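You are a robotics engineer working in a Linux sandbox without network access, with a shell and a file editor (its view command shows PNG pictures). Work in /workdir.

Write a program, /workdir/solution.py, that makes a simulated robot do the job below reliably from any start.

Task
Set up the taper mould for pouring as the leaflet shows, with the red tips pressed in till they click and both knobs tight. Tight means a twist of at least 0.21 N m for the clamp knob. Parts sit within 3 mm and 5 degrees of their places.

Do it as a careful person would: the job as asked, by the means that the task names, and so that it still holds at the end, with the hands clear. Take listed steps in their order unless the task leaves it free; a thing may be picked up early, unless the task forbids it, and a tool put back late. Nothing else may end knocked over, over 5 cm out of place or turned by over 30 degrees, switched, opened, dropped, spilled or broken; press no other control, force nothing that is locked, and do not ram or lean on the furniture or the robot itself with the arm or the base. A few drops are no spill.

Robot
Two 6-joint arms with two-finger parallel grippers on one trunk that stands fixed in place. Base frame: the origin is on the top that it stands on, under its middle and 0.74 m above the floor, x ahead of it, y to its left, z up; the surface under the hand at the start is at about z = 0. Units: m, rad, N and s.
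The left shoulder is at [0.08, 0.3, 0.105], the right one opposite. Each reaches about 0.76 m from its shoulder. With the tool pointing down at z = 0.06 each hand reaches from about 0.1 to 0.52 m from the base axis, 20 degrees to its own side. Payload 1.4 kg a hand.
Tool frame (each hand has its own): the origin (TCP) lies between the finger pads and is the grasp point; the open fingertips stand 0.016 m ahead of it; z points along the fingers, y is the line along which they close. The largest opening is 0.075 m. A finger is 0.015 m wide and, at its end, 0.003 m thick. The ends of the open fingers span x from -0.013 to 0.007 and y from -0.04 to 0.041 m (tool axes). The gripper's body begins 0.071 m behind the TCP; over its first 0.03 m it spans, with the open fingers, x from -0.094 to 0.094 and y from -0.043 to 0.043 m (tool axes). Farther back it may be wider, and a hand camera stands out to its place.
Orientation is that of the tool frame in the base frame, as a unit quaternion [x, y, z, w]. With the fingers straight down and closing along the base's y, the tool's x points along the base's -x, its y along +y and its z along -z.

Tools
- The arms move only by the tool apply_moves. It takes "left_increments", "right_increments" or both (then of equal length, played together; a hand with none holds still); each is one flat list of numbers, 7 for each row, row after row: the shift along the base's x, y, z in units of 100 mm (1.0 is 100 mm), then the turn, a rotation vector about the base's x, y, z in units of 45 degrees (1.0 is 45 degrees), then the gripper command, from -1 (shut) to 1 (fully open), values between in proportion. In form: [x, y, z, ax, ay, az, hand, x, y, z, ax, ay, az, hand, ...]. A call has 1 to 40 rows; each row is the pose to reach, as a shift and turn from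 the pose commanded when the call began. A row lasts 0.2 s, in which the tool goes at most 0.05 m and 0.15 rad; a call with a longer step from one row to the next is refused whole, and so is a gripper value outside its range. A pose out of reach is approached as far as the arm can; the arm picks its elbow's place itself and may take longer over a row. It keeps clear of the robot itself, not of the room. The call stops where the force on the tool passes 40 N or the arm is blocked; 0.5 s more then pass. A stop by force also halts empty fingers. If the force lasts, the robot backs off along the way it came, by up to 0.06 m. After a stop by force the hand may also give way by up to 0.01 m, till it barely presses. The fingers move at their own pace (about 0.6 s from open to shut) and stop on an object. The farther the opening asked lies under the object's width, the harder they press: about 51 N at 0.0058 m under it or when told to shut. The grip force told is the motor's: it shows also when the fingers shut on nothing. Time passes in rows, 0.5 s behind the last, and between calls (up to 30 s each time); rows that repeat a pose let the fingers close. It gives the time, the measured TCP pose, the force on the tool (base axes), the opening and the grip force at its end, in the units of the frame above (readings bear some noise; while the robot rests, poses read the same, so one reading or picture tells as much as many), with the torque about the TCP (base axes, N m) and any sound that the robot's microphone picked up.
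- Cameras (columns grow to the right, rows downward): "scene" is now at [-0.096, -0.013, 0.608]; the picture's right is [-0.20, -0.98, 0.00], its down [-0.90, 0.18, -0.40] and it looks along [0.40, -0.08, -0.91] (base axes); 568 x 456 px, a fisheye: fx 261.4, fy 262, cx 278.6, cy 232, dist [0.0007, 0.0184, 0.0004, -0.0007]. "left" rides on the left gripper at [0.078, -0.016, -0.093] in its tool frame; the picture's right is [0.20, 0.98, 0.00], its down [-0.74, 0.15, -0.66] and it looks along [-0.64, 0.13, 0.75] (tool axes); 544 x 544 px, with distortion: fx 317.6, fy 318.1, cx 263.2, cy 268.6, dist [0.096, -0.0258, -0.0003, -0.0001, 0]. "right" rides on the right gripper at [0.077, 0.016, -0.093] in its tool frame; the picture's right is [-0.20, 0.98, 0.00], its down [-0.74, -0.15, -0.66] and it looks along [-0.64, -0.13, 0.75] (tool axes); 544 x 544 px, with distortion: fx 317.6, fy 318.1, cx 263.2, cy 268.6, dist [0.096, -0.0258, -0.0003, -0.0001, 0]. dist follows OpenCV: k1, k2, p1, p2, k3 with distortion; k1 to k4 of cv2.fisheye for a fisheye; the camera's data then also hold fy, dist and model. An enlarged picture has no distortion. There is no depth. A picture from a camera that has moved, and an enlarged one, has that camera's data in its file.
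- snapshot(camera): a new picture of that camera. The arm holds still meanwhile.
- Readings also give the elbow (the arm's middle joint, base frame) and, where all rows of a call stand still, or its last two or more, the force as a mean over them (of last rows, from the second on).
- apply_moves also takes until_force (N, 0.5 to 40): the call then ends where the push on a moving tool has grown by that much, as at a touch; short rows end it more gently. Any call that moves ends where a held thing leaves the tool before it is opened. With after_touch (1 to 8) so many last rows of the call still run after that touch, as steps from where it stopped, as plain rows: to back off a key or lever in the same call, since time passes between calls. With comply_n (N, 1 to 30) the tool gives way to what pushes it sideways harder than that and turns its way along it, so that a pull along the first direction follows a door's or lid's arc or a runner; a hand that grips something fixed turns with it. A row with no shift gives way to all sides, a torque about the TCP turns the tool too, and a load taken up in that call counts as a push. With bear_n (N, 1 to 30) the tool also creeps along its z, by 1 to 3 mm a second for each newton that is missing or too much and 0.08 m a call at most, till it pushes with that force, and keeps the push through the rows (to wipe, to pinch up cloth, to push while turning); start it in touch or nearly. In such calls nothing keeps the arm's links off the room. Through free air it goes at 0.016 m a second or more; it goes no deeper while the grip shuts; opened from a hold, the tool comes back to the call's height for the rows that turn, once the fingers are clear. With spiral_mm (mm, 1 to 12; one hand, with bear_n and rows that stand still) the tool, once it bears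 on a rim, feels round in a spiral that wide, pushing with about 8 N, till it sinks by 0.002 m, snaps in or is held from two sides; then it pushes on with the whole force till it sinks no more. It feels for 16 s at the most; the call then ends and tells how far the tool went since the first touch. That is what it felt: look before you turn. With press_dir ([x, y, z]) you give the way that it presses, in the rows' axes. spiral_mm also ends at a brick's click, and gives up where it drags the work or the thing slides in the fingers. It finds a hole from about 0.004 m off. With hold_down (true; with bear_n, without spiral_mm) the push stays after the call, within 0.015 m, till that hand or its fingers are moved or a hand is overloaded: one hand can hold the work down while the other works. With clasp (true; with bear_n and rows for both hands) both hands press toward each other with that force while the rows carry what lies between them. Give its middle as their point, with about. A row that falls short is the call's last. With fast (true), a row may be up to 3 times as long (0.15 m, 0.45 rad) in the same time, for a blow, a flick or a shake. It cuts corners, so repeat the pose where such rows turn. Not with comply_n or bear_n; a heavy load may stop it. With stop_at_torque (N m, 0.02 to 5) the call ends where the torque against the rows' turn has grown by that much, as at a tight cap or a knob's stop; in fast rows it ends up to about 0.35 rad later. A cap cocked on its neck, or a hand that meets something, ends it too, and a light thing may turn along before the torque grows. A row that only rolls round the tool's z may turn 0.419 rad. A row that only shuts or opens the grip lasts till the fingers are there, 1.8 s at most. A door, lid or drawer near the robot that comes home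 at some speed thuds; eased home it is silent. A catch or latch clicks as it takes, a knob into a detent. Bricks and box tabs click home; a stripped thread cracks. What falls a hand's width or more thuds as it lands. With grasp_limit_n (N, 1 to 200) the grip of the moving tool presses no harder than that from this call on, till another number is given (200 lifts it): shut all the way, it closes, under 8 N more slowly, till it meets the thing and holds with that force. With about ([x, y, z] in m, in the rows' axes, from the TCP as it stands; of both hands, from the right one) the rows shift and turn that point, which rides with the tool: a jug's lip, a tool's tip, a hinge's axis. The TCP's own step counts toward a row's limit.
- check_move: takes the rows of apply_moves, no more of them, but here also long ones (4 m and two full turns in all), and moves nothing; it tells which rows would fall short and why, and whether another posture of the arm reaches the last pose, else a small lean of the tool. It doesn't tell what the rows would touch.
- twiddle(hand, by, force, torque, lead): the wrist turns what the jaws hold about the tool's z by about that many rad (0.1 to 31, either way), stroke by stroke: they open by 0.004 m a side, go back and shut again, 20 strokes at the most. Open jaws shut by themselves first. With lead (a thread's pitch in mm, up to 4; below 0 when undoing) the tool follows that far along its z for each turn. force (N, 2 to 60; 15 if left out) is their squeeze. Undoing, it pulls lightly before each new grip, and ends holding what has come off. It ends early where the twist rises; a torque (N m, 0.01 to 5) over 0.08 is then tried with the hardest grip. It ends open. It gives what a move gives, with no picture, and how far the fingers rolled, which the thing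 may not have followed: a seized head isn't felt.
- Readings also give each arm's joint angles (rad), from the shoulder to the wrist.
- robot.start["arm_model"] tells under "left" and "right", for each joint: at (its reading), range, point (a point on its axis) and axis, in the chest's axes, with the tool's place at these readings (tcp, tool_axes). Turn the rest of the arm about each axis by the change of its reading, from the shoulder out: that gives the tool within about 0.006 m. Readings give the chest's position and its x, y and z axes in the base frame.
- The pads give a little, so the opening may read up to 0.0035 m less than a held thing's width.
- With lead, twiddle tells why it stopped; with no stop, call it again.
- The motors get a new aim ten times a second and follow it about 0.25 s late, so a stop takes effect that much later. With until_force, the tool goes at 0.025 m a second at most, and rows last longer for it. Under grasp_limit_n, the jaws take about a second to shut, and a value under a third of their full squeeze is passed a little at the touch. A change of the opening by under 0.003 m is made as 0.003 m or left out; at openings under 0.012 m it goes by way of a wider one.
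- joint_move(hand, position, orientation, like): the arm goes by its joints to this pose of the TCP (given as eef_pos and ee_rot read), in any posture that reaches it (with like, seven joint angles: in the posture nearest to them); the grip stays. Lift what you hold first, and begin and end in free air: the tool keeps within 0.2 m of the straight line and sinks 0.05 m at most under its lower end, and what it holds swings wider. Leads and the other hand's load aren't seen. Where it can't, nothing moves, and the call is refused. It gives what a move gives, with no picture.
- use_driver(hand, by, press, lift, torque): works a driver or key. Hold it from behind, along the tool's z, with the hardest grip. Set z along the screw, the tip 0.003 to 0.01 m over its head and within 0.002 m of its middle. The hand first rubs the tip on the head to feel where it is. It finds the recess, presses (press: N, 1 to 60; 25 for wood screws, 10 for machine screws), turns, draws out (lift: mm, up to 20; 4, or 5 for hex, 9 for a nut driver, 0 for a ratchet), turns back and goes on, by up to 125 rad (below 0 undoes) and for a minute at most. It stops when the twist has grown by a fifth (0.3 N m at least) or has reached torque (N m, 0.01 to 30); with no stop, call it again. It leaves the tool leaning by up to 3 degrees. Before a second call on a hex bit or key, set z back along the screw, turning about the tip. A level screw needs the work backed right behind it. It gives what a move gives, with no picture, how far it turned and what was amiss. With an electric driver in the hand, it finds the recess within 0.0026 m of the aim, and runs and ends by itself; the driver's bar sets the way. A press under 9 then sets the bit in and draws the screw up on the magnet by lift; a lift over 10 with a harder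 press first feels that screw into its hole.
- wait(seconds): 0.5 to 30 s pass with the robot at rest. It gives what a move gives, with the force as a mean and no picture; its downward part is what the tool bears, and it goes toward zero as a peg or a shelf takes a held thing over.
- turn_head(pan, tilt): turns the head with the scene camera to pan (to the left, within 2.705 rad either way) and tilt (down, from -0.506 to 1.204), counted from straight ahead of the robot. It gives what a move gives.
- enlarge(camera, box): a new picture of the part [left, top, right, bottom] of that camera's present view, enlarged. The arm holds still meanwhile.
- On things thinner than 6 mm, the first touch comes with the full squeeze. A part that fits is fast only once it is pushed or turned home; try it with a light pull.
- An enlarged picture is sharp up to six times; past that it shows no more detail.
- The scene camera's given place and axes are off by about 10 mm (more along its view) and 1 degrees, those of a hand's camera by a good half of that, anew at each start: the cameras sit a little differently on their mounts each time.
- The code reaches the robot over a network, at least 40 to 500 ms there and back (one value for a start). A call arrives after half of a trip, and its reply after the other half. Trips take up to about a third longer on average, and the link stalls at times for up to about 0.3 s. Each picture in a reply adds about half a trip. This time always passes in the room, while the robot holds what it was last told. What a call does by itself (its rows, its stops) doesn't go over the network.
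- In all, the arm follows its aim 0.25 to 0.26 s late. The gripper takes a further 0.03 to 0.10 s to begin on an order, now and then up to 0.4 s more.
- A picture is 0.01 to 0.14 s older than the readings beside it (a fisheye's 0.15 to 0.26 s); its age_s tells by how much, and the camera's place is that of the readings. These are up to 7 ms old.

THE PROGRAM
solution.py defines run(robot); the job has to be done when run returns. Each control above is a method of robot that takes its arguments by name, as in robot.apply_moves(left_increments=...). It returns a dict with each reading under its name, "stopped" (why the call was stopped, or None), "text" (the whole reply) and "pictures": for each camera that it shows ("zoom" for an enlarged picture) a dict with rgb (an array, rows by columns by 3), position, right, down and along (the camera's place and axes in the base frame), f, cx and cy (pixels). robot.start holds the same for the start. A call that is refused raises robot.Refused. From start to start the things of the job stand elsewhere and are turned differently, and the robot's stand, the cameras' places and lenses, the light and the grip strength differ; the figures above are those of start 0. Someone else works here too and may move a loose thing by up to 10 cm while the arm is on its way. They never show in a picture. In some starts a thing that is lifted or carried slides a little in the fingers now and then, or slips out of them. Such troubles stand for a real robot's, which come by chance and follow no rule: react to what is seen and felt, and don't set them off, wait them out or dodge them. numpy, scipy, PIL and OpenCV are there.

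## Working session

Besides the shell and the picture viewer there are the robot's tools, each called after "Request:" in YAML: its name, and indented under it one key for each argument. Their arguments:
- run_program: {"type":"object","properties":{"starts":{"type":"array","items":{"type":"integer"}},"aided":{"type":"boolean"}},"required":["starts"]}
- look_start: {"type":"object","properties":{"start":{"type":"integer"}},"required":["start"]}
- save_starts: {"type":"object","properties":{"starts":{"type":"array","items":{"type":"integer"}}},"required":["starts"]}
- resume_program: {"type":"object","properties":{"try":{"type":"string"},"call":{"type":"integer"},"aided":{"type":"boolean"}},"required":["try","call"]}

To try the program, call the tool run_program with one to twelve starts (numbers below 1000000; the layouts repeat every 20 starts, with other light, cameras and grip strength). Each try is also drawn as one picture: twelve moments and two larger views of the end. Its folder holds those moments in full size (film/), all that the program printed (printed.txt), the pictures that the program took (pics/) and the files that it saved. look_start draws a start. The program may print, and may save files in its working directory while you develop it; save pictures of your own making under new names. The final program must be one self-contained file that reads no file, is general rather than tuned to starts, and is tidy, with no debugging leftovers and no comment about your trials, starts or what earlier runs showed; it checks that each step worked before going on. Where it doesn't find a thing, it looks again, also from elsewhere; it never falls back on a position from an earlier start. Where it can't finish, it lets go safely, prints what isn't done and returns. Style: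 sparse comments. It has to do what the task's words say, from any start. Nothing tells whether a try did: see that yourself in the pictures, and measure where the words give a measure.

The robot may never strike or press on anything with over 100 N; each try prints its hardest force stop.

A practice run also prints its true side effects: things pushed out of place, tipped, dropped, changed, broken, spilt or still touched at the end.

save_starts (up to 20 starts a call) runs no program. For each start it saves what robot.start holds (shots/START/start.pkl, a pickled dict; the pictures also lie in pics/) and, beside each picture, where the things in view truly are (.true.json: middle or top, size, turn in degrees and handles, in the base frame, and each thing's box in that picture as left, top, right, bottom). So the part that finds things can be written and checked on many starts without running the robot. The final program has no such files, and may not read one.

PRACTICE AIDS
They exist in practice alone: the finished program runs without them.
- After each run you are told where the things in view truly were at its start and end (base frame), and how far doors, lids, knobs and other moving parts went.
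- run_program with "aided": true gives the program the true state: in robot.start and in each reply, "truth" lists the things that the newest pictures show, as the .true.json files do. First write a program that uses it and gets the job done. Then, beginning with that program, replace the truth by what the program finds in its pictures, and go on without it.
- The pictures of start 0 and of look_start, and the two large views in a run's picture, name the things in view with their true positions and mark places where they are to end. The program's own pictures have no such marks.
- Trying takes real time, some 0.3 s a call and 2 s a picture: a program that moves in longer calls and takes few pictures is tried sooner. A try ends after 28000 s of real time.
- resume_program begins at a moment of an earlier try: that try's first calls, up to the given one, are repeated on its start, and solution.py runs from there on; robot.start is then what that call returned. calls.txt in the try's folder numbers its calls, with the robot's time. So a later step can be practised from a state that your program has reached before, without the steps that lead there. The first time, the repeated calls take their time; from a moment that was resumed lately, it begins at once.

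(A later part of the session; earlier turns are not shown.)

```bash
cd /workdir; wc src/*; cat src/4_arm.py
```

```text
   218   1309   8266 src/1_geo.py
   236   1727  11797 src/2_parts.py
   279   1641  12646 src/3_vision.py
   180   1115   8923 src/4_arm.py
   309   2136  17429 src/5_room.py
   258   1751  14320 src/6_find.py
   716   4282  35307 src/7_job.py
  2196  13961 108688 total


# ---------------------------------------------------------------- the arms

STIFFNESS = np.array([80, 80, 80, 10, 10, 10.0])
FRICTION = np.array([0.3, 0.45, 0.5, 0.33, 0.42, 0.4]) * DEG
PLAY = np.array([0.14, 0.02, 0.01, 0.03, 0.055, 0.06]) * DEG
# How a joint's true angle differs from its reading: always, by torque, by angle, and from place to place.
ERRORS = np.array([[0] * 6, [0, 0.02, 0, 0.45, 0.3, 0], [0] * 6, [0] * 6]) * DEG
ERROR_SIZES = np.array([[1.4, 1.1, 1.1, 2.2, 1.7, 1.8], [0, 0.03, 0.04, 0.45, 0.5, 0.1],
                        [0.1, 0.1, 0.1, 0.4, 0.2, 0.1], [0.07, 0.07, 0.07, 0.12, 0.14, 0.1]]) * DEG
USUAL = np.array([0, 0, 1.8, 1, 1.57, 0])


class Trouble(Exception):
    """A step that did not work."""


def between(A, B, shift, turn=0.1):
    """Evenly spaced poses after A, up to B."""
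    d, w = B[:3, 3] - A[:3, 3], rotvec(B[:3, :3] @ A[:3, :3].T)
    n = int(max(length(d) / shift, length(w) / turn)) + 1
    return [pose(A[:3, 3] + d * k / n, rot(w * k / n) @ A[:3, :3]) for k in range(1, n + 1)]


class Arm(Linkage):
    """One arm as it truly is. Postures are true joint angles; its orders allow for errors, friction and load."""

    def __init__(self, robot, belief, hand):
        super().__init__(hand)
        self.robot, self.belief, self.hand, self.ideal, self.errors = robot, belief, hand, Linkage(hand), ERRORS.copy()
        self.slots = belief.add(self, np.r_[ERROR_SIZES.ravel(), 0.35 * DEG, 0.6 * DEG, 1.3 * MM])
        self.nudge(np.r_[np.zeros(25), -0.6 * DEG, -1.4 * MM])
        self.lag = np.stack([np.zeros(6), FRICTION], 1)
        self.lag_doubt = np.tile(np.diag([0.2 * DEG, 0.12 * DEG]) ** 2, (6, 1, 1))
        self.way, self.q, self.opening, self.told = np.zeros(6), None, WIDEST, WIDEST
        self.held, self.thrust, self.calibrated = None, 0.0, False
        self.read(robot.start)
        self.sent = self.tcp
        self.camera = Camera(belief, hand, robot.start["pictures"][hand], self)

    def read(self, reply):
        self.reply, self.gap = reply, reply[self.hand + "_finger_gap"]
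        self.tcp = pose(reply[self.hand + "_eef_pos"], Rotation.from_quat(reply[self.hand + "_ee_rot"]).as_matrix())
        q = np.array(reply[self.hand + "_joint angles"])[[0, 1, 3, 4, 5, 6]]
        finer = self.ideal.ik(self.tcp)
        if finer is not None and np.abs(finer - q).max() < DEG:
            q = (q + 2 * finer) / 3
        keep = 1.0 if self.q is None else math.exp(-np.abs(q - self.q).max() / 0.6)
        self.errors[3] *= keep
        self.belief.fade(self.slots[18:24], keep, np.diag((1 - keep ** 2) * ERROR_SIZES[3] ** 2 + (0.03 * DEG) ** 2))
        self.q, self.causes = q, self.causes_at(q)

    def nudge(self, dx):
        """The joints' errors, then the tilt of the mount and the length of the upper arm."""
        self.errors += dx[:24].reshape(4, 6)
        self.mount[:3, :3] = rot(np.r_[dx[24:26], 0]) @ self.mount[:3, :3]
        self.upper += dx[26]
        self.low, self.high = LOW + self.errors[0] + 0.01, HIGH + self.errors[0] - 0.01

    def burden(self, q, thrust=0.0):
        """Joint torques from the held part's weight and from what it is pressed on."""
        weight, point = (self.held.kind.weight, self.held.T[:3, 3]) if self.held else (0, PAD)
        return self.leverage(q, point) * (thrust - weight)

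    def causes_at(self, q):
        return np.array([np.ones(6), self.own_weight(q) + self.burden(q), q - USUAL, np.ones(6)])

    def error(self, causes):
        return (self.errors * causes).sum(0) - PLAY * self.way

    def posture(self):
        return self.q + self.error(self.causes)

    def world(self):
        return self.fk(self.posture())

    def motion(self):
        _, points, axes = self.chain(self.posture())
        joints, tilts = np.c_[np.cross(points, axes), axes].T, adjoint(pose(points[0]))[:, 3:5]
        J = np.zeros((6, len(self.belief.P)))
        J[:, self.slots] = np.c_[np.tile(joints, 4) * self.causes.ravel(), tilts, np.r_[unit(points[2] - points[1]), 0, 0, 0]]
        return J

    def hull(self):
        return self.balls(self.posture(), self.gap)

    def holds(self):
        return self.held is not None and self.gap > self.held.kind.width - 8 * MM

    def play(self, A):
        """Doubt about the held part, given in the tool's axes at the pads."""
        return adjoint(inv(self.held.T) @ pose(PAD)) @ A

    def slips(self):
        """How the held part may have slid: most likely straight down, else in any way between the pads."""
        sag = doubt(1.2, 1.2, 7, 1, 1 + 3 * self.held.kind.long, 1)
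        return adjoint(pose(at(inv(self.held.T), PAD))) @ sag, self.play(doubt(5, 1, 5, 1, 6, 1))

    def twist(self):
        return self.reply[self.hand + "_moment"][2]

    def rows(self, poses, opening):
        rows = [np.r_[10 * (T[:3, 3] - self.sent[:3, 3]), rotvec(T[:3, :3] @ self.sent[:3, :3].T) * 4 / math.pi,
                      2 * opening / WIDEST - 1] for T in poses]
        return {self.hand + "_increments": np.ravel(rows).tolist()}

    def send(self, poses, **options):
        """Plays the poses as rows, once the fingers have their new opening; tells whether they all ran."""
        poses, self.told = [self.sent] * (self.opening != self.told) + poses, self.opening
        poses = [T for A, B in zip([self.sent] + poses, poses) for T in between(A, B, 0.049, 0.147)]
        while poses:
            batch = list(itertools.takewhile(lambda T: apart(T, self.sent)[1] < 2.9, poses[:40]))
            self.read(self.robot.apply_moves(**self.rows(batch, self.opening), **options))
            self.sent, poses = batch[-1], poses[len(batch):]
            if self.reply["stopped"] or "out of reach" in self.reply["text"]:
                note("STOPPED", self.hand, sounds(self.reply))  # dev
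                self.settle()
                return False
        return True

    def settle(self):
        """Makes the pose that the arm has reached its commanded one."""
        self.sent, self.way, self.thrust = self.tcp, np.zeros(6), 0.0
        if not self.reply["stopped"]:
            place = [self.reply[self.hand + name] for name in ("_eef_pos", "_ee_rot")]
            self.read(self.robot.joint_move(hand=self.hand, position=list(place[0]), orientation=list(place[1])))

    def follow(self, postures, thrust=None, **options):
        """Goes through the postures, a row for each. In contact it presses down with thrust; else it learns its lag."""
        orders, before, last = [], self.q, self.posture()
        for q in postures:
            self.thrust += np.clip((thrust or 0) - self.thrust, -8, 8)
            self.way, sag = np.clip(self.way + (q - last) / (0.12 * DEG), -1, 1), self.burden(q, self.thrust) / STIFFNESS
            order = q - self.error(self.causes_at(q - self.errors[0])) - sag + self.lag[:, 0] + self.way * self.lag[:, 1]
            orders.append(np.clip(order, LOW + 0.002, HIGH - 0.002))
            last = q
        if not self.send(list(self.ideal.fk(np.array(orders))), **options):
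            return False
        if thrust is None:
            self.learn_lag(orders[-1] - self.q + sag, np.abs(self.q - before))
        return True

    def learn_lag(self, lag, moved):
        far = min(moved.max() / 0.5, 1)
        self.lag[:, 0] *= 1 - 0.4 * far
        self.lag_doubt += np.diag([(0.03 + 0.12 * far) * DEG, 0.01 * DEG]) ** 2
        for j in np.flatnonzero((moved > 0.2 * DEG) & (np.abs(self.way) > 0.9)):
            h, P = np.array([1, self.way[j]]), self.lag_doubt[j]
            gain = P @ h / (h @ P @ h + (0.15 * DEG) ** 2)
            self.lag[j] += gain * np.clip(lag[j] - h @ self.lag[j], -DEG, DEG)
            self.lag_doubt[j] -= np.outer(gain, h @ P)

    def reach(self, T):
        q = self.ik(T)
        if q is None:
            raise Trouble("a pose is out of reach")
        return q

    def line(self, *goals, pace=0.012, thrust=None):
        """Straight moves of the tool through the poses."""
        poses = [T for A, B in zip((self.world(),) + goals, goals) for T in between(A, B, pace)]
        return self.follow([self.reach(T) for T in poses + poses[-1:] * (2 if thrust else 0)], thrust)

    def let_go(self, opening, distance):
        """Opens the hand and draws it straight back, as far as the arm can."""
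        postures = (self.ik(T, 0.01) for T in between(self.world(), backed(self.world(), distance), 0.006))
        self.opening = min(opening, WIDEST)
        self.follow([self.posture(), *itertools.takewhile(lambda q: q is not None, postures)])

    def grip(self, force):
        self.opening = self.told = 0.0
        return self.send([self.sent] * 2, grasp_limit_n=force)

    def relax(self):
        self.way = np.zeros(6)
        return self.follow([self.posture()] * (1 + int(self.thrust / 8)), 0)

    def heard(self, *sounds):
        return any(sound in line for line in self.reply["text"].splitlines() if "heard" in line for sound in sounds)
```

```bash
cd /workdir; sed -n 1,420p src/7_job.py
```

```text
# ---------------------------------------------------------------- choosing grips

LEANS = np.array([-36, -28, -20, -10, 0, 10, 20, 30, 38, 46, 54, 63, 75]) * DEG
SLANTS = np.array([-36, -30, -22, -10, 5, 20, 35]) * DEG
RIGHTING = {TIP: 66 * DEG, KNOB: 66 * DEG, TUBE: 90 * DEG}
BACK, HOVER = 0.035, 0.009
ROOMY, SNUG = 0.016, 0.008
LOBE = KNOB.period
DEAR = 8


def grips(body):
    """Tool poses in a part's frame, each with what speaks against it."""
    kind, tilt, found = body.kind, tilt_of(body.T), []
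    if body.lies():
        for hold, side, lean in itertools.product((kind.core, kind.holds[0]), (1, -1), SLANTS):
            rise = max(13 * MM - at(kind.resting(0, 0, 0, tilt), hold)[2], 0)
            T = aim(hold + rise * spin(1, side * tilt)[2], 0, side * tilt + lean)
            found.append((T, lean ** 2 + 20 * length(hold - kind.core)))
    else:
        for (hold, drawback), lean in itertools.product(zip(kind.holds, kind.drawbacks), LEANS):
            found.append((aim(hold, 0, lean), lean ** 2 + drawback))
    return [(T @ pose(-PAD), cost) for T, cost in found]


def rate_grips(room, arm, body, T, tools, lift, opening, pitch, press=0):
    """For each tool pose in the part's frame, its best turn about the part's axis: the cost, the angle and the postures."""
    best, options, postures = [(math.inf, 0.0, [])] * len(tools), [], []
    pitch = math.pi if body.kind.long or abs(T[2, 2]) < 0.97 else pitch
    for (k, G), turn in itertools.product(enumerate(tools), np.arange(0, 6.28, pitch)):
        tool = T @ flat(0, 0, 0, turn) @ G
        poses = [shifted(tool, lift * UP), tool, backed(tool, BACK)]
        strokes = [turned(tool, a * LOBE * UP, T[:3, 3]) for a in (-0.6, 0.6, -1.1, 1.1) if body.kind is KNOB and T[2, 3] > 0.1]
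        qs = list(itertools.takewhile(lambda q: q is not None, (arm.ik(P, 0.04) for P in poses + strokes[:2])))
        if len(qs) == len(poses + strokes[:2]):
            options.append((k, turn, any(arm.ik(P, 0.04) is None for P in strokes[2:])))
            postures.append(qs)
    if not options:
        return best
    Q = np.array(postures)
    d = room.clearance(arm, Q.reshape(-1, 6), opening, body).reshape(*Q.shape[:2], -1).min(1)
    margin = np.minimum(Q - arm.low, arm.high - Q).min(1)
    margin[:, 2] = np.minimum(margin[:, 2], (Q[..., 2].min(1) - CRANK) / 2.5)
    near, give = (1 - ramp(d, 0, 0.016)) ** 2, arm.leverage(Q[:, 1:2]) * press / STIFFNESS
    cost = 2 * near.max(1) + 0.3 * near.sum(1) + 3000 * np.maximum(-d.min(1), 0)
    cost += 2 * ((1 - ramp(margin, 0.04, 0.5)) ** 2).sum(1) + 0.5 * (Q[:, 1, 4] - math.pi / 2) ** 2 + 0.1 * Q[:, 1, 5] ** 2
    cost += (length(give[:, 0, 3:]) / (10 * DEG)) ** 2.5
    Q = np.concatenate([Q, Q[:, 1:2] - give], 1)
    cost += 6 * room.risk(arm, Q.reshape(-1, 6)).reshape(Q.shape[:2]).max(1)
    for (k, turn, cramped), c, qs in zip(options, np.where(d.min(1) > -2.5 * MM, cost, math.inf), Q):
        if c + 2 * cramped < best[k][0]:
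            best[k] = c + 2 * cramped, turn, qs
    return best


def rate_picks(room, arm, body, tools):
    pitch = LOBE if body.kind is KNOB and (body.seated or not body.failures) else 15 * DEG
    return rate_grips(room, arm, body, body.world(), tools, body.kind.draw, body.kind.width + ROOMY, pitch)


def rate_places(room, arm, body, goal, tools, ledge, press):
    return rate_grips(room, arm, body, goal, tools, ledge + HOVER + 5 * MM, body.kind.width + SNUG, 10 * DEG, press)


def plan(room, body, goal, ledge, press):
    """The cost, the arm and the grip that suit best both where the part is and where it goes."""
    tools, costs = zip(*grips(body))
    for _ in range(12):
        choices = []
        for arm in room.arms:
            picks, places = rate_picks(room, arm, body, tools), rate_places(room, arm, body, goal, tools, ledge, press)
            whims = room.rng.exponential(0.7 * min(body.failures, 3), len(tools))
            choices += [(cost + pick[0] + 1.5 * place[0] + whim, arm, flat(0, 0, 0, pick[1]) @ G, [*pick[2], *place[2]])
                        for G, cost, pick, place, whim in zip(tools, costs, picks, places, whims)]
        cost, arm, G, postures = min(choices, key=lambda choice: choice[0])
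        if cost == math.inf or room.allows(arm, np.array(postures)):
            return cost, arm, G
    return math.inf, arm, G


# ---------------------------------------------------------------- putting a part in

CREEP, PIVOT = doubt(0.8, 0.3, 0.8, 0.3, 0.8, 0.3), doubt(0.3, 0.1, 0.3, 0.1, 1.5, 0.1)
# A knob's drop for a radian, the height at which it is just clear of the trough, and the twist to read (N m).
SINK, LOOSE, TIGHT = 1.25 * MM / (2 * math.pi), 123.9 * MM, 0.45


class Way:
    """The straight way of the held part down to a seat on its guide, or on the table."""

    def __init__(self, room, arm, guide, seat, ledge, press):
        self.room, self.arm, self.body, self.kind = room, arm, arm.held, arm.held.kind
        self.guide, self.seat, self.ledge, self.press = guide, seat, ledge, press
        self.end = np.array([0.9 * self.kind.corners[-1, 0] * self.kind.long, 0, 0])
        yaw = yaw_of(self.miss())
        self.seat = seat @ flat(0, 0, 0, yaw - wrap(yaw, self.kind.period) if self.kind.period else yaw)

    def goal(self):
        return self.guide.world() @ self.seat if self.guide else self.seat

    def tool(self, height, x=0.0, y=0.0, yaw=0.0):
        return self.goal() @ flat(x, y, height, yaw) @ inv(self.body.T)

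    def miss(self):
        return inv(self.goal()) @ self.body.world()

    def slant(self):
        """How far a long part's end is above its middle."""
        return self.miss()[2, :3] @ self.end

    def height(self):
        return self.miss()[2, 3] + max(abs(self.slant()) - 1.2 * MM, 0)

    def entered(self, least=2.5 * MM):
        depth = self.ledge - self.miss()[2, 3] - abs(self.slant())
        return depth > least and length(at(self.miss(), depth * UP)[:2]) < 4 * MM

    def caught(self):
        return abs(self.slant()) > 3 * MM and not self.entered()

    def home(self, slack=2 * MM):
        return self.height() < slack and length(at(self.miss(), self.ledge * UP)[:2]) < (4 if self.kind.long else 6) * MM

    def report(self, what):  # dev
        m, arm = unstep(self.miss()), self.arm  # dev
        note(what, (m[:3] / MM).round(1), (m[3:] / DEG).round(1), "F", arm.reply[arm.hand + "_ft_force"], "Mz", arm.twist(), "gap %.1f" % (arm.gap / MM), sounds(arm.reply), *true_of(self.body))  # dev

    def hover(self, gap=HOVER):
        top = self.ledge + gap
        lifted = shifted(self.arm.world(), max(top - self.miss()[2, 3] + abs(self.slant()), 0) * UP)
        self.arm.line(lifted, self.tool(top + 0.45 * gap), self.tool(top), pace=0.003, thrust=0)

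    def land(self):
        """Comes down lightly on the mouth of the hole."""
        self.arm.line(self.tool(self.ledge - (2 if self.kind is TIP else 4) * MM), pace=0.002, thrust=0)
        self.report("  land")  # dev

    def lower(self):
        """Goes down, pressing as hard as the part resists, till it is home or stuck."""
        arm, force, stride, stalls = self.arm, 0.0, (4 if self.kind.long else 8) * MM, 0
        for _ in range(30):
            before = self.height()
            goal = min(max(before - stride, -3 * MM), before - 3 * MM)
            ran = arm.line(self.tool(goal), pace=0.003, thrust=force)
            if self.kind.long and self.guide and before > self.ledge - 9 * MM:
                self.watch()
            self.report("  lower %.0f" % force)  # dev
            gained = before - self.height()
            stalls += self.height() < 1.5 * MM and gained < MM
            force = max(force + max(0.7 * (self.height() - goal) / MM, 2.5 if gained < MM else -4), 0)
            stride = np.clip(1.5 * gained, 4 * MM, 0.016)
            stuck = not ran or force > self.press or stalls > (self.kind is TUBE) or self.guide and self.caught()
            if stuck or self.height() < -7 * MM or not arm.holds():
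                break
        arm.relax()

    def click(self):
        """Grips harder and presses till the part snaps in. Tells whether that was heard."""
        arm = self.arm
        arm.grip(30)
        for share in (0.4, 0.62, 0.82, 1.0):
            ran = arm.line(self.tool(0), thrust=share * self.press)
            self.report("  press %.0f" % (share * self.press))  # dev
            clicked = arm.heard("snap", "click")
            if clicked or not ran:
                break
        arm.relax()
        arm.grip(self.kind.squeeze)
        return clicked

    def feel(self):
        """Feels round for the hole under a light push."""
        height, turns = self.height() - 2 * MM, np.linspace(0, 6 * math.pi, 34)
        self.arm.line(*[self.tool(height, r * math.cos(a), r * math.sin(a), self.kind.long * 5 * r * math.sin(1.6 * a))
                        for a, r in zip(turns, np.linspace(0.5, 2.5, 34) * MM)], self.tool(height), thrust=2.5)
        self.report("felt")  # dev

    def sweep(self):
        """Levels a long part that is caught at one end, while it swings that end across its place."""
        pivot, level = at(self.body.world(), -np.sign(self.slant()) * self.end), self.tool(self.miss()[2, 3])
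        self.arm.line(turned(self.arm.world(), -DEG * UP, pivot), turned(level, DEG * UP, pivot), level, pace=0.0006, thrust=0)
        self.watch()
        self.report("swept")  # dev

    def watch(self):
        """Sees how far a long part has tipped between the pads."""
        if self.arm.holds():
            self.body.loosen(self.arm.play(PIVOT))
            self.room.check(self.arm.camera, self.body, *self.arm.slips())


class Thread:
    """Screws a knob down its post, stroke by stroke, with the hand leaning as it holds it."""

    def __init__(self, room, arm, knob, seat, G):
        self.room, self.arm, self.knob, self.seat = room, arm, knob, seat
        self.G = shifted(G, KNOB.holds[0] - at(G, PAD))
        low, high = self.leeway(-1), self.leeway(1)
        stroke = min(high - low, LOBE * np.clip((high - low + 0.15) // LOBE, 1, 3))
        self.end = np.clip(-stroke / 2, low, high - stroke)
        self.start = self.end + stroke
        note("strokes", low / DEG, high / DEG, stroke / DEG)  # dev

    def tool(self, yaw):
        return self.room.base.world() @ self.seat @ flat(0, 0, 0, yaw) @ self.G

    def yaw(self):
        return yaw_of(inv(self.room.base.world() @ self.seat) @ self.arm.world() @ inv(self.G))

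    def leeway(self, side):
        """How far the hand can swing round the post to one side."""
        for yaw in side * np.arange(0, 1.6, 0.05):
            q = self.arm.ik(self.tool(yaw + 0.1 * side), 0.02)
            if q is None or self.room.clearance(self.arm, q[None], KNOB.width + ROOMY, self.knob).min() < -3 * MM:
                break
            if side * yaw > 0.6 * LOBE and self.room.risk(self.arm, q[None])[0] > 0.3:
                break
        return yaw

    def turn(self, start, end, pace, **options):
        yaws = np.linspace(start, end, 2 + int(abs(end - start) / pace))[1:]
        return self.arm.follow([self.arm.reach(self.tool(yaw)) for yaw in yaws], 0, **options)

    def engage(self, way, back):
        """Turns the held knob back that far and then on, pressing lightly. Tells whether it then resists a pull."""
        arm, yaws = self.arm, np.r_[np.arange(0, back, 0.13), np.arange(back, self.end, -0.13), self.end]
        arm.follow([arm.reach(way.tool(0, yaw=yaw)) for yaw in yaws], 2.5)
        way.report("engage")  # dev
        before = way.height()
        arm.line(way.tool(before + 6 * MM, yaw=self.end), pace=0.002, thrust=0)
        way.report("pull")  # dev
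        rise = way.height() - before
        arm.line(way.tool(before, yaw=self.end), pace=0.003, thrust=0)
        return rise < 3.5 * MM

    def sink(self, start):
        """Takes in how far a stroke from that angle has brought the knob down."""
        angle = self.yaw() - start
        self.seat = shifted(self.seat, SINK * angle * UP)
        self.knob.put(flat(*self.seat[:3, 3], yaw_of(self.knob.T) + angle), spread(0.2, 6, 0.1, 0.3), self.room.base)

    def watch(self):
        """Checks that the knob has sunk as reckoned."""
        room, knob = self.room, self.knob
        view = room.look(self.arm.camera, [room.base.corners(), knob.corners()])
        room.check(self.arm.camera, room.base, spread(2, 1, 0.1, 0.1), view=view)
        knob.loosen(spread(0.3, 10, 3, 0.5))
        room.check(self.arm.camera, knob, stricter=0.15)
        note("  knob at", knob.T[:3, 3] / MM, "reckoned", self.seat[2, 3] / MM)  # dev
        if abs(knob.T[2, 3] - self.seat[2, 3]) > 2.5 * MM:
            self.seat[2, 3] = min(knob.T[2, 3], KNOB.seats[0][2])

    def tighten(self):
        """Grips hard and goes on in small steps. Tells whether the twist is there."""
        arm, yaw, easy = self.arm, self.yaw(), 0
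        arm.grip(60)
        while yaw > self.end and easy < 4 and arm.twist() < TIGHT:
            yaw -= (0.6 + 7 * np.clip(TIGHT - arm.twist(), 0, 0.35)) * DEG
            arm.follow([arm.reach(self.tool(yaw))] * 2, 0)
            note("  tighten %.1f %.1f" % (yaw / DEG, self.yaw() / DEG), arm.twist(), arm.gap / MM, sounds(arm.reply))  # dev
            easy += arm.twist() < 0.15
        tight = arm.twist() >= TIGHT
        arm.relax()
        return tight

    def screw(self):
        """Goes on till the knob is tight, but stays near the other's height, so that the trough isn't tipped."""
        arm, knob, top = self.arm, self.knob, self.seat[2, 3]
        other = next(body for body in self.room.parts[KNOB] if body is not knob)
        floor = min(other.T[2, 3], top) - 1.2 * MM if other.seated else LOOSE
        for count in range(int(60 / max(self.start - self.end, 0.5))):
            arm.opening, left = KNOB.width + 0.012, (self.seat[2, 3] - floor) / SINK
            if knob.sure or left < 0.2:
                break
            self.turn(self.yaw(), self.start, 0.14)
            if count % 5 == 1:
                self.watch()
            arm.opening, pace = 0.0, 0.14 if self.seat[2, 3] > LOOSE + 0.2 * MM else 0.055
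            free = self.turn(self.start, max(self.end, self.start - left), pace, stop_at_torque=0.2, grasp_limit_n=30)
            note("stroke", count, "z %.2f yaw %.0f" % (self.seat[2, 3] / MM, self.yaw() / DEG), arm.reply[arm.hand + "_ft_force"], arm.twist(), arm.gap / MM, sounds(arm.reply), *true_of(knob))  # dev
            if arm.gap < KNOB.width - 5 * MM:
                knob.seated = False
                knob.lose()
                raise Trouble("the knob has come off its post")
            knob.sure = not free and self.tighten()
            self.sink(self.start)
        other.sure &= top - self.seat[2, 3] < 25 * DEG * SINK
        note("SCREWED", knob.sure, self.seat[2, 3] / MM, "turned", (top - self.seat[2, 3]) / SINK / DEG)  # dev
        arm.opening = KNOB.width + 0.012
        self.turn(self.yaw(), 0, 0.14)
        arm.let_go(arm.opening, BACK)


# ---------------------------------------------------------------- the job

class Job:
    def __init__(self, robot):
        self.robot, self.room = robot, Room(robot)
        self.finder, self.origin, self.part, self.patience = Finder(self.room), None, None, 0

    def begin(self):
        for arm in self.room.arms:
            arm.follow(np.linspace(arm.posture(), PARK, 19)[1:])
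        self.room.turn_head(0.0, 1.1)
        self.finder.search((BASE, BLOCK, RACK) + ORDER)
        state(self.room)  # dev
        for arm in self.room.arms:
            if self.room.base.known and not arm.calibrated:
                self.attempt(self.room.calibrate, arm)
        self.finder.map_fixtures()

    def busy(self):
        return next((arm for arm in self.room.arms if arm.held), None)

    def approach(self, arm, body, G):
        """Brings the open hand round a part."""
        room, kind = self.room, body.kind
        room.park(room.other(arm))
        if not arm.calibrated:
            room.calibrate(arm)
        arm.opening = min(kind.width + ROOMY, WIDEST)
        room.travel(arm, arm.reach(backed(body.world() @ G, BACK)))
        view, holder = room.look(arm.camera, [kin.corners() for kin in room.family(body.parent or body)]), body.parent
        if holder and room.check(arm.camera, holder, NUDGED, view=view) is False and not room.check(room.scene, holder):
            raise Trouble(f"the {holder.kind.name} is not where it was")
        seen = room.check(arm.camera, body, spread(6, 4 + 10 * (kind is KNOB), 2, 1), view=view, stricter=-0.12 * body.lies())
        if self.finder.reconsider(view, body):
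            raise Trouble(f"the {kind.name} lies otherwise than it seemed")
        if not seen and not body.seated:
            body.lose()
            raise Trouble(f"the {kind.name} is not where it was")
        state(room, [body])  # dev
        for back, pace in ((0.7 * BACK, 0.006), (0.012, 0.004)):
            tool = body.world() @ G
            if not arm.line(backed(tool, back), tool, pace=pace):
                room.barred[arm].append(arm.reach(tool))
                raise Trouble(f"the hand is stopped short of the {kind.name}")
            room.check(arm.camera, body)
            note("at grip", unstep(inv(body.world() @ G) @ arm.world())[:3] / MM)  # dev
            if apart(body.world() @ G, arm.world())[0] < 1.5 * MM:
                break

    def pick(self, arm, body, G, draw):
        self.part, kind = body, body.kind
        self.approach(arm, body, G)
        arm.grip(kind.squeeze)
        note("shut", arm.gap / MM, arm.reply[arm.hand + "_grip_force"])  # dev
        if not kind.width - 7 * MM < arm.gap < kind.width + 4 * MM:
            body.lose()
            raise Trouble(f"the {kind.name} is not gripped")
        self.origin, self.patience = (body.parent, body.T, inv(G)), body.failures + 2
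        body.attach(arm)
        arm.held = body
        self.centre(arm)
        arm.line(shifted(arm.world(), draw * UP), pace=0.005, thrust=0)
        self.room.check(arm.camera, body, *arm.slips())
        note("in hand", unstep(inv(G) @ inv(body.T))[:3] / MM, unstep(inv(G) @ inv(body.T))[3:] / DEG, "gap %.1f" % (arm.gap / MM), *true_of(body))  # dev

    def centre(self, arm):
        """Takes in that the jaws have centred and squared what they hold."""
        body = arm.held

        def residual(T):
            hold = at(inv(T), PAD) * [body.kind.long, 0, 1]
            return np.array([at(T, hold)[1], T[1, 2], T[1, 0] * body.kind.long])

        body.loosen(adjoint(pose(at(inv(body.T), PAD))) @ spread(2.7, 1 + 2 * body.kind.long, 0.7, 1))
        body.constrain(residual, [0.4 * MM, 0.5 * DEG, 0.5 * DEG])

    def sight(self, way):
        """Looks at the held part and its place, with the hand's camera and from above. Tells whether both are seen."""
        room, arm, body, guide = self.room, way.arm, way.body, way.guide
        if not arm.holds():
            raise Trouble(f"the {body.kind.name} has slipped out")
        spots = [body.corners(), at(way.goal(), body.kind.corners[[0, -1]] * 1.5)]
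        place_seen = part_seen = False
        for camera, wide in ((arm.camera, True), (arm.camera, False), (room.scene, True)):
            view = room.look(camera, np.vstack(spots + [guide.corners()] * wide))
            if wide:
                place_seen |= bool(room.check(camera, room.base, spread(2, 1, 0.1, 0.1), view=view))
            if guide is not room.base or not wide:
                room.check(camera, guide, view=view)
            part_seen |= bool(room.check(camera, body, *arm.slips(), view=view))
        return place_seen and part_seen

    def carry(self, arm, guide, seat, ledge, press):
        """Brings the held part over a seat, turned as suits the arm."""
        room, body = self.room, arm.held
        if not arm.holds():
            raise Trouble(f"the {body.kind.name} has slipped out")
        way = Way(room, arm, guide, seat, ledge, press)
        cost, turn, _ = rate_places(room, arm, body, way.goal(), [inv(body.T)], ledge, press)[0]
        if cost == math.inf:
            return None
        way.seat = way.seat @ flat(0, 0, 0, turn)
        room.travel(arm, arm.reach(way.tool(ledge + HOVER + 5 * MM)))
        return way

    def insert(self, way):
        """Gets the held part as far in as it will go. Tells whether it is home."""
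        kind, clicked = way.kind, False
        for again in range(4):
            if not way.entered():
                way.hover(2 * MM if again and kind is TUBE else HOVER)  # a wedged tube would lift the brace
            if not self.sight(way) and not way.entered():
                raise Trouble(f"the {kind.name} or its place is not seen")
            way.report("hover")  # dev
            if not way.entered():
                way.land()
            if kind is TIP:
                clicked = way.click()
            else:
                way.lower()
                if way.height() > 2.5 * MM and way.arm.holds():
                    way.sweep() if way.caught() else way.feel()
                    way.lower()
            way.body.loosen(way.arm.play(CREEP))
            self.sight(way)
```

```bash
cd /workdir; sed -n 420,720p src/7_job.py
```

```text
            self.sight(way)
            way.report("down")  # dev
            if clicked or way.home():
                return clicked or kind is not TIP
        if not way.entered(1.2 * MM if kind is TUBE else 2.5 * MM):
            way.hover()
            self.put_down(way.arm)
            raise Trouble(f"the {kind.name} doesn't go in")
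        return False

    def release(self, way):
        way.body.attach(way.guide)
        way.arm.held = None
        way.arm.let_go(way.kind.width + SNUG, BACK)

    def place(self, arm, guide, seat):
        room, body, kind = self.room, arm.held, arm.held.kind
        way = Way(room, arm, guide, seat, kind.ledge, kind.press)
        if not way.entered():
            way = self.carry(arm, guide, seat, kind.ledge, kind.press)
        if way is None:
            self.put_down(arm)
            raise Trouble(f"the {kind.name} can't be put in as it is held")
        if kind is KNOB:
            return self.screw_on(way)
        home = self.insert(way)
        self.release(way)
        body.loosen(spread(1, 1, 2))
        seen = any(room.check(camera, body, spread(2, 2, 6)) for camera in (arm.camera, room.scene))
        way.report("released")  # dev
        if not (home or way.home(2.5 * MM)):
            raise Trouble(f"the {kind.name} is not right down")
        note("SEATED", kind.name, "" if seen else "UNSEEN")  # dev
        self.seat(body, way.seat, guide)

    def seat(self, body, seat, guide):
        body.put(seat, spread(body.kind.play, 0.1, 0.3, 0.1), guide)
        body.seated = True

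    def screw_on(self, way):
        thread = Thread(self.room, way.arm, way.body, way.seat, inv(way.body.T))
        for back in (0, thread.start, thread.start):
            self.insert(way)
            if thread.engage(way, back):
                break
        self.seat(way.body, way.seat @ flat(0, 0, 0, back), way.guide)
        way.arm.held = None
        thread.sink(back)
        thread.screw()

    def clamp(self):
        """Tightens the higher of the knobs that may still give."""
        room = self.room
        self.part = knob = max((body for body in room.parts[KNOB] if not body.sure), key=lambda body: body.T[2, 3])
        place = knob.T[:3, 3].copy()
        cost, arm, G = plan(room, knob, knob.world(), 0, 0)
        note("==== CLAMP", arm.hand, "cost %.1f lean %.0f" % (cost, 180 - tilt_of(G) / DEG), place / MM)  # dev
        if cost == math.inf:
            raise Trouble("the knob is out of reach")
        self.approach(arm, knob, G)
        Thread(room, arm, knob, flat(*place, yaw_of(knob.T)), G).screw()

    def inspect(self, kind):
        """Looks over the parts from above; one that has come up again is to be pressed home anew."""
        room = self.room
        self.withdraw()
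        room.check(room.scene, room.base, NUDGED)
        for body in room.parts[kind]:
            seat = body.T
            body.loosen(spread(0.4, 0.5, 5))
            seen = room.check(room.scene, body)
            body.sure = body.seated = seen is not False and body.T[2, 3] < seat[2, 3] + 3 * MM
            note("INSPECT", kind.name, seen, unstep(inv(seat) @ body.T)[:3] / MM, body.sure, *true_of(body))  # dev
            if body.sure:
                self.seat(body, seat, body.parent)

    def stand(self, arm, holder, T):
        """Stands the held part in a holder or on the table. Tells whether it could."""
        body = arm.held
        way = self.carry(arm, holder, T, body.kind.draw - 8 * MM if holder else 0, 4)
        if not way:
            return False
        way.hover()
        way.lower()
        if holder and not way.entered():
            way.feel()
            way.lower()
            if not way.entered():
                way.hover()
                return False
        self.release(way)
        body.put(way.seat, spread(1.5, 1.5, 0.1, 0.1), holder)
        return True

    def lay(self, arm, spot):
        """Lets the held part go at a slant on the table, to be looked for anew. Tells whether it could."""
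        body, G = arm.held, inv(arm.held.T)
        level = flat(0, 0, 0, math.atan2(G[0, 1], G[1, 1])) @ G
        cost, _, postures = rate_places(self.room, arm, body, spot, [level], 0, 0)[0]
        if cost == math.inf:
            return False
        self.room.travel(arm, postures[0])
        arm.line(arm.fk(postures[1]), pace=0.003, thrust=0)
        arm.held, body.T, body.parent = None, pose(), None
        body.lose()
        arm.let_go(body.kind.width + ROOMY, BACK)
        return True

    def put_down(self, arm, spot=None):
        """Sets the held part on a spot or back where it was, else on the bare table; if need be, askew as it is held."""
        body = arm.held
        places = [self.origin[:2] if spot is None else (None, spot)]
        places += [(None, T) for T in self.room.free_spots(body, PIN.rests[0] * (body.kind is PIN))[:50]]
        for grip, (holder, T) in itertools.product((body.T, self.origin[2]), places):
            body.T = grip
            if self.lay(arm, T) if toppled(T) else self.stand(arm, holder, T):
                return
        raise Trouble(f"there is no place for the {body.kind.name}")

    def prospect(self, body, goals):
        """What it would cost to bring a part to a goal with the mould at its full height."""
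        room, shadow = self.room, self.room.parts[SHADOW][0]
        if ORDER.index(body.kind) > ORDER.index(TUBE):
            shadow.put(room.base.T, spread(0, 0))
        cost = min(plan(room, body, goal, body.kind.ledge, body.kind.press)[0] for goal in goals)
        shadow.known = False
        return cost

    def outlook(self, body, spot, goals):
        """What it would cost to go on from a spot, once the part has come to rest there."""
        kind, was = body.kind, (body.T, body.parent)
        place = (*at(spot, kind.core)[:2], math.atan2(-spot[0, 1], spot[1, 1]))
        tilt = min(kind.rests, key=lambda rest: abs(rest - tilt_of(spot)), default=0)
        body.T, body.parent = kind.resting(*place, tilt), None
        if tilt and kind in RIGHTING:
            cost = DEAR + plan(self.room, body, kind.resting(*place, tilt - RIGHTING[kind]), 0, 0)[0]
        else:
            cost = self.prospect(body, goals)
        body.T, body.parent = was
        return cost

    def relay(self, body, goals, limit=math.inf):
        """Moves a part to a spot from which a hand can bring it to a goal at less than that cost. Tells whether it did.

        A part that has fallen over is turned toward upright on the way; failing that, it is laid down more handily.
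        """
        room, kind, options = self.room, body.kind, []
        tilts = [tilt_of(body.T)] if body.lies() else [0.0] * (kind is not PIN)
        if body.lies() and kind in RIGHTING:
            tilts.insert(0, tilts[0] - RIGHTING[kind])
        for tilt in tilts:
            spots = [] if options else room.free_spots(body, tilt * toppled(spin(1, tilt)))
            for spot in [spots[k] for k in room.rng.permutation(len(spots))[:60]]:
                cost, arm, G = plan(room, body, spot, 0, 0)
                onward = self.outlook(body, spot, goals) if cost < math.inf else math.inf
                options += [(cost + onward, arm, G, spot)] * int(onward < limit)
                if len(options) == 8:
                    break
        if options:
            cost, arm, G, spot = min(options, key=lambda option: option[0])
            note("==== RELAY", body.kind.name, arm.hand, cost, spot[:2, 3], yaw_of(spot) / DEG, tilt_of(spot) / DEG, "lean %.0f" % (180 - tilt_of(G) / DEG))  # dev
            self.pick(arm, body, G, kind.draw)
            self.put_down(arm, spot)
        return bool(options)

    def make_room(self):
        """Moves aside what the growing mould would put out of reach."""
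        room = self.room
        for body in room.parts[TROUGH] + room.parts[KNOB] + room.parts[BRIDGE]:
            under = room.base.world() @ pose(TROUGH.seats[0] * (body.kind is BRIDGE))
            goals = [under @ pose(seat) for seat in body.kind.seats]
            if body.known and self.prospect(body, goals) > 20 and room.base.kind.shape.distance(at(inv(room.base.T), body.corners())).min() < 0.08:
                self.relay(body, goals)

    def pairs(self, kind):
        """Waiting parts and free seats, those on the left first; a part that is half in keeps its seat."""
        room = self.room
        guide, parts = room.parts[kind.guide][0], room.parts[kind]
        waiting = sorted((b for b in parts if b.found() and not b.seated), key=lambda b: (b.parent is not guide, b.failures, -b.middle()[1]))
        seats = sorted(map(pose, kind.seats), key=lambda seat: -(guide.world() @ seat)[1, 3])
        users = [[b for b in parts if b.found() and b.parent is guide and length(b.T[:2, 3] - seat[:2, 3]) < 0.015] for seat in seats]
        return [(body, seat) for body in waiting for seat, user in zip(seats, users)
                if body in user or not user and body.parent is not guide]

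    def fit(self, kind):
        """Brings one part of a kind into place."""
        room = self.room
        self.finder.search([BASE, kind] + [holder for holder in HOLDERS if HOLDERS[holder][0] is kind])
        guide, pairs = room.parts[kind.guide][0], self.pairs(kind)
        if not pairs or not guide.found():
            raise Trouble(f"no {kind.name if guide.found() else guide.kind.name} is found")
        arm = self.busy()
        if arm and (arm.held.kind is not kind or arm.held.failures >= self.patience):
            return self.put_down(arm)
        if arm:
            return self.place(arm, guide, next(seat for body, seat in pairs if body is arm.held))
        choices, limit = [], DEAR if kind is TIP else 1e3
        for body, seat in pairs:
            if not choices or best[0] > (limit if body is pairs[0][0] else 1e3):
                choices.append((*plan(room, body, guide.world() @ seat, kind.ledge, kind.press), body, seat))
                best = min(choices, key=lambda choice: choice[0])
        cost, arm, G, body, seat = best
        note("==== PLAN", kind.name, arm.hand, "cost %.1f lean %.0f" % (cost, 180 - tilt_of(G) / DEG), seat[0, 3])  # dev
        self.part, waiting = body, body.parent is not guide
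        if body.lies():
            cost, limit = cost + 2 * DEAR * (kind in RIGHTING), 2 * DEAR
        if cost > limit and waiting and self.relay(body, [guide.world() @ seat], cost - 3):
            return
        if cost == math.inf:
            raise Trouble(f"the {kind.name} is out of reach")
        self.pick(arm, body, G, kind.draw * waiting)
        self.place(arm, guide, seat)

    def lose(self, arm):
        """Takes in that the held part is gone: into its place if it was over that, else perhaps back where it was."""
        body, (holder, T) = arm.held, self.origin[:2]
        note("LOST", body.kind.name, body.middle(), [(t["centre"], t["tilt"]) for t in DEV["rec"].truth if t["name"] == NAMES[body.kind.name]])  # dev
        guide = self.room.parts[body.kind.guide][0]
        over = inv(guide.world()) @ body.world()
        for seat in body.kind.seats:
            if length(over[:2, 3] - seat[:2]) < 8 * MM and not toppled(over):
                holder, T = guide, flat(*seat, yaw_of(over))
        body.put(T, spread(3, 3, 4 if holder is guide else 0.3, 0.5), holder)
        body.lose()
        arm.held = None

    def withdraw(self):
        """Takes both arms out of the way; only a part that is held stays in the hand."""
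        for arm in self.room.arms:
            if arm.held and not arm.holds():
                self.lose(arm)
            if not arm.held and arm.opening == 0:
                arm.relax()
                arm.let_go(arm.gap + 0.012, BACK)
        for arm in sorted(self.room.arms, key=lambda arm: arm.world()[2, 3]):
            self.room.park(arm)

    def attempt(self, action, *args):
        """Does a step; where it fails, clears the view and takes stock."""
        for retry in range(4):
            try:
                if retry:
                    self.withdraw()
                    self.finder.review()
                else:
                    action(*args)
                break
            except (Trouble, self.robot.Refused) as trouble:
                print("Looking again:", trouble)
                note("!!!! TROUBLE", trouble)  # dev
                if self.part:
                    self.part.failures += 1
        halt() if retry else 0  # dev

    def assemble(self):
        for kind in ORDER:
            parts = self.room.parts[kind]
            if kind is BRACE and not parts[0].seated:
                self.attempt(self.make_room)
            for _ in range(2 * kind.count + 9):
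                if self.finder.vain > 2:
                    break
                if not all(body.seated for body in parts):
                    checkpoint(self, kind)  # dev
                    self.attempt(self.fit, kind)
                elif not all(body.sure for body in parts):
                    self.attempt(self.clamp) if kind is KNOB else self.attempt(self.inspect, kind)
            if not all(body.seated for body in parts):
                raise Trouble(f"a {kind.name} could not be fitted")

    def finish(self):
        if self.busy() and self.busy().holds():
            self.put_down(self.busy())
        self.withdraw()
        self.room.check(self.room.scene, self.room.base)  # dev
        state(self.room)  # dev

    def report(self):
        left = [(sum(not body.sure for body in self.room.parts[kind]), kind.name) for kind in ORDER]
        left = ", ".join(f"{count} x {name}" for count, name in left if count)
        print(f"Not done: {left} still to be fitted." if left else "The mould is set up.")


def run(robot):
    robot = Rec(robot)  # dev
    if resume(robot):  # dev
        return  # dev
    job = Job(robot)
    if "main" in OPT:  # dev
        return globals()[OPT["main"]](job)  # dev
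    for stage in (job.begin, job.assemble, job.finish):
        try:
            stage()
        except (Trouble, robot.Refused) as trouble:
            print("Stopped:", trouble)
            note("!!!! STOPPED", trouble)  # dev
    job.report()
```

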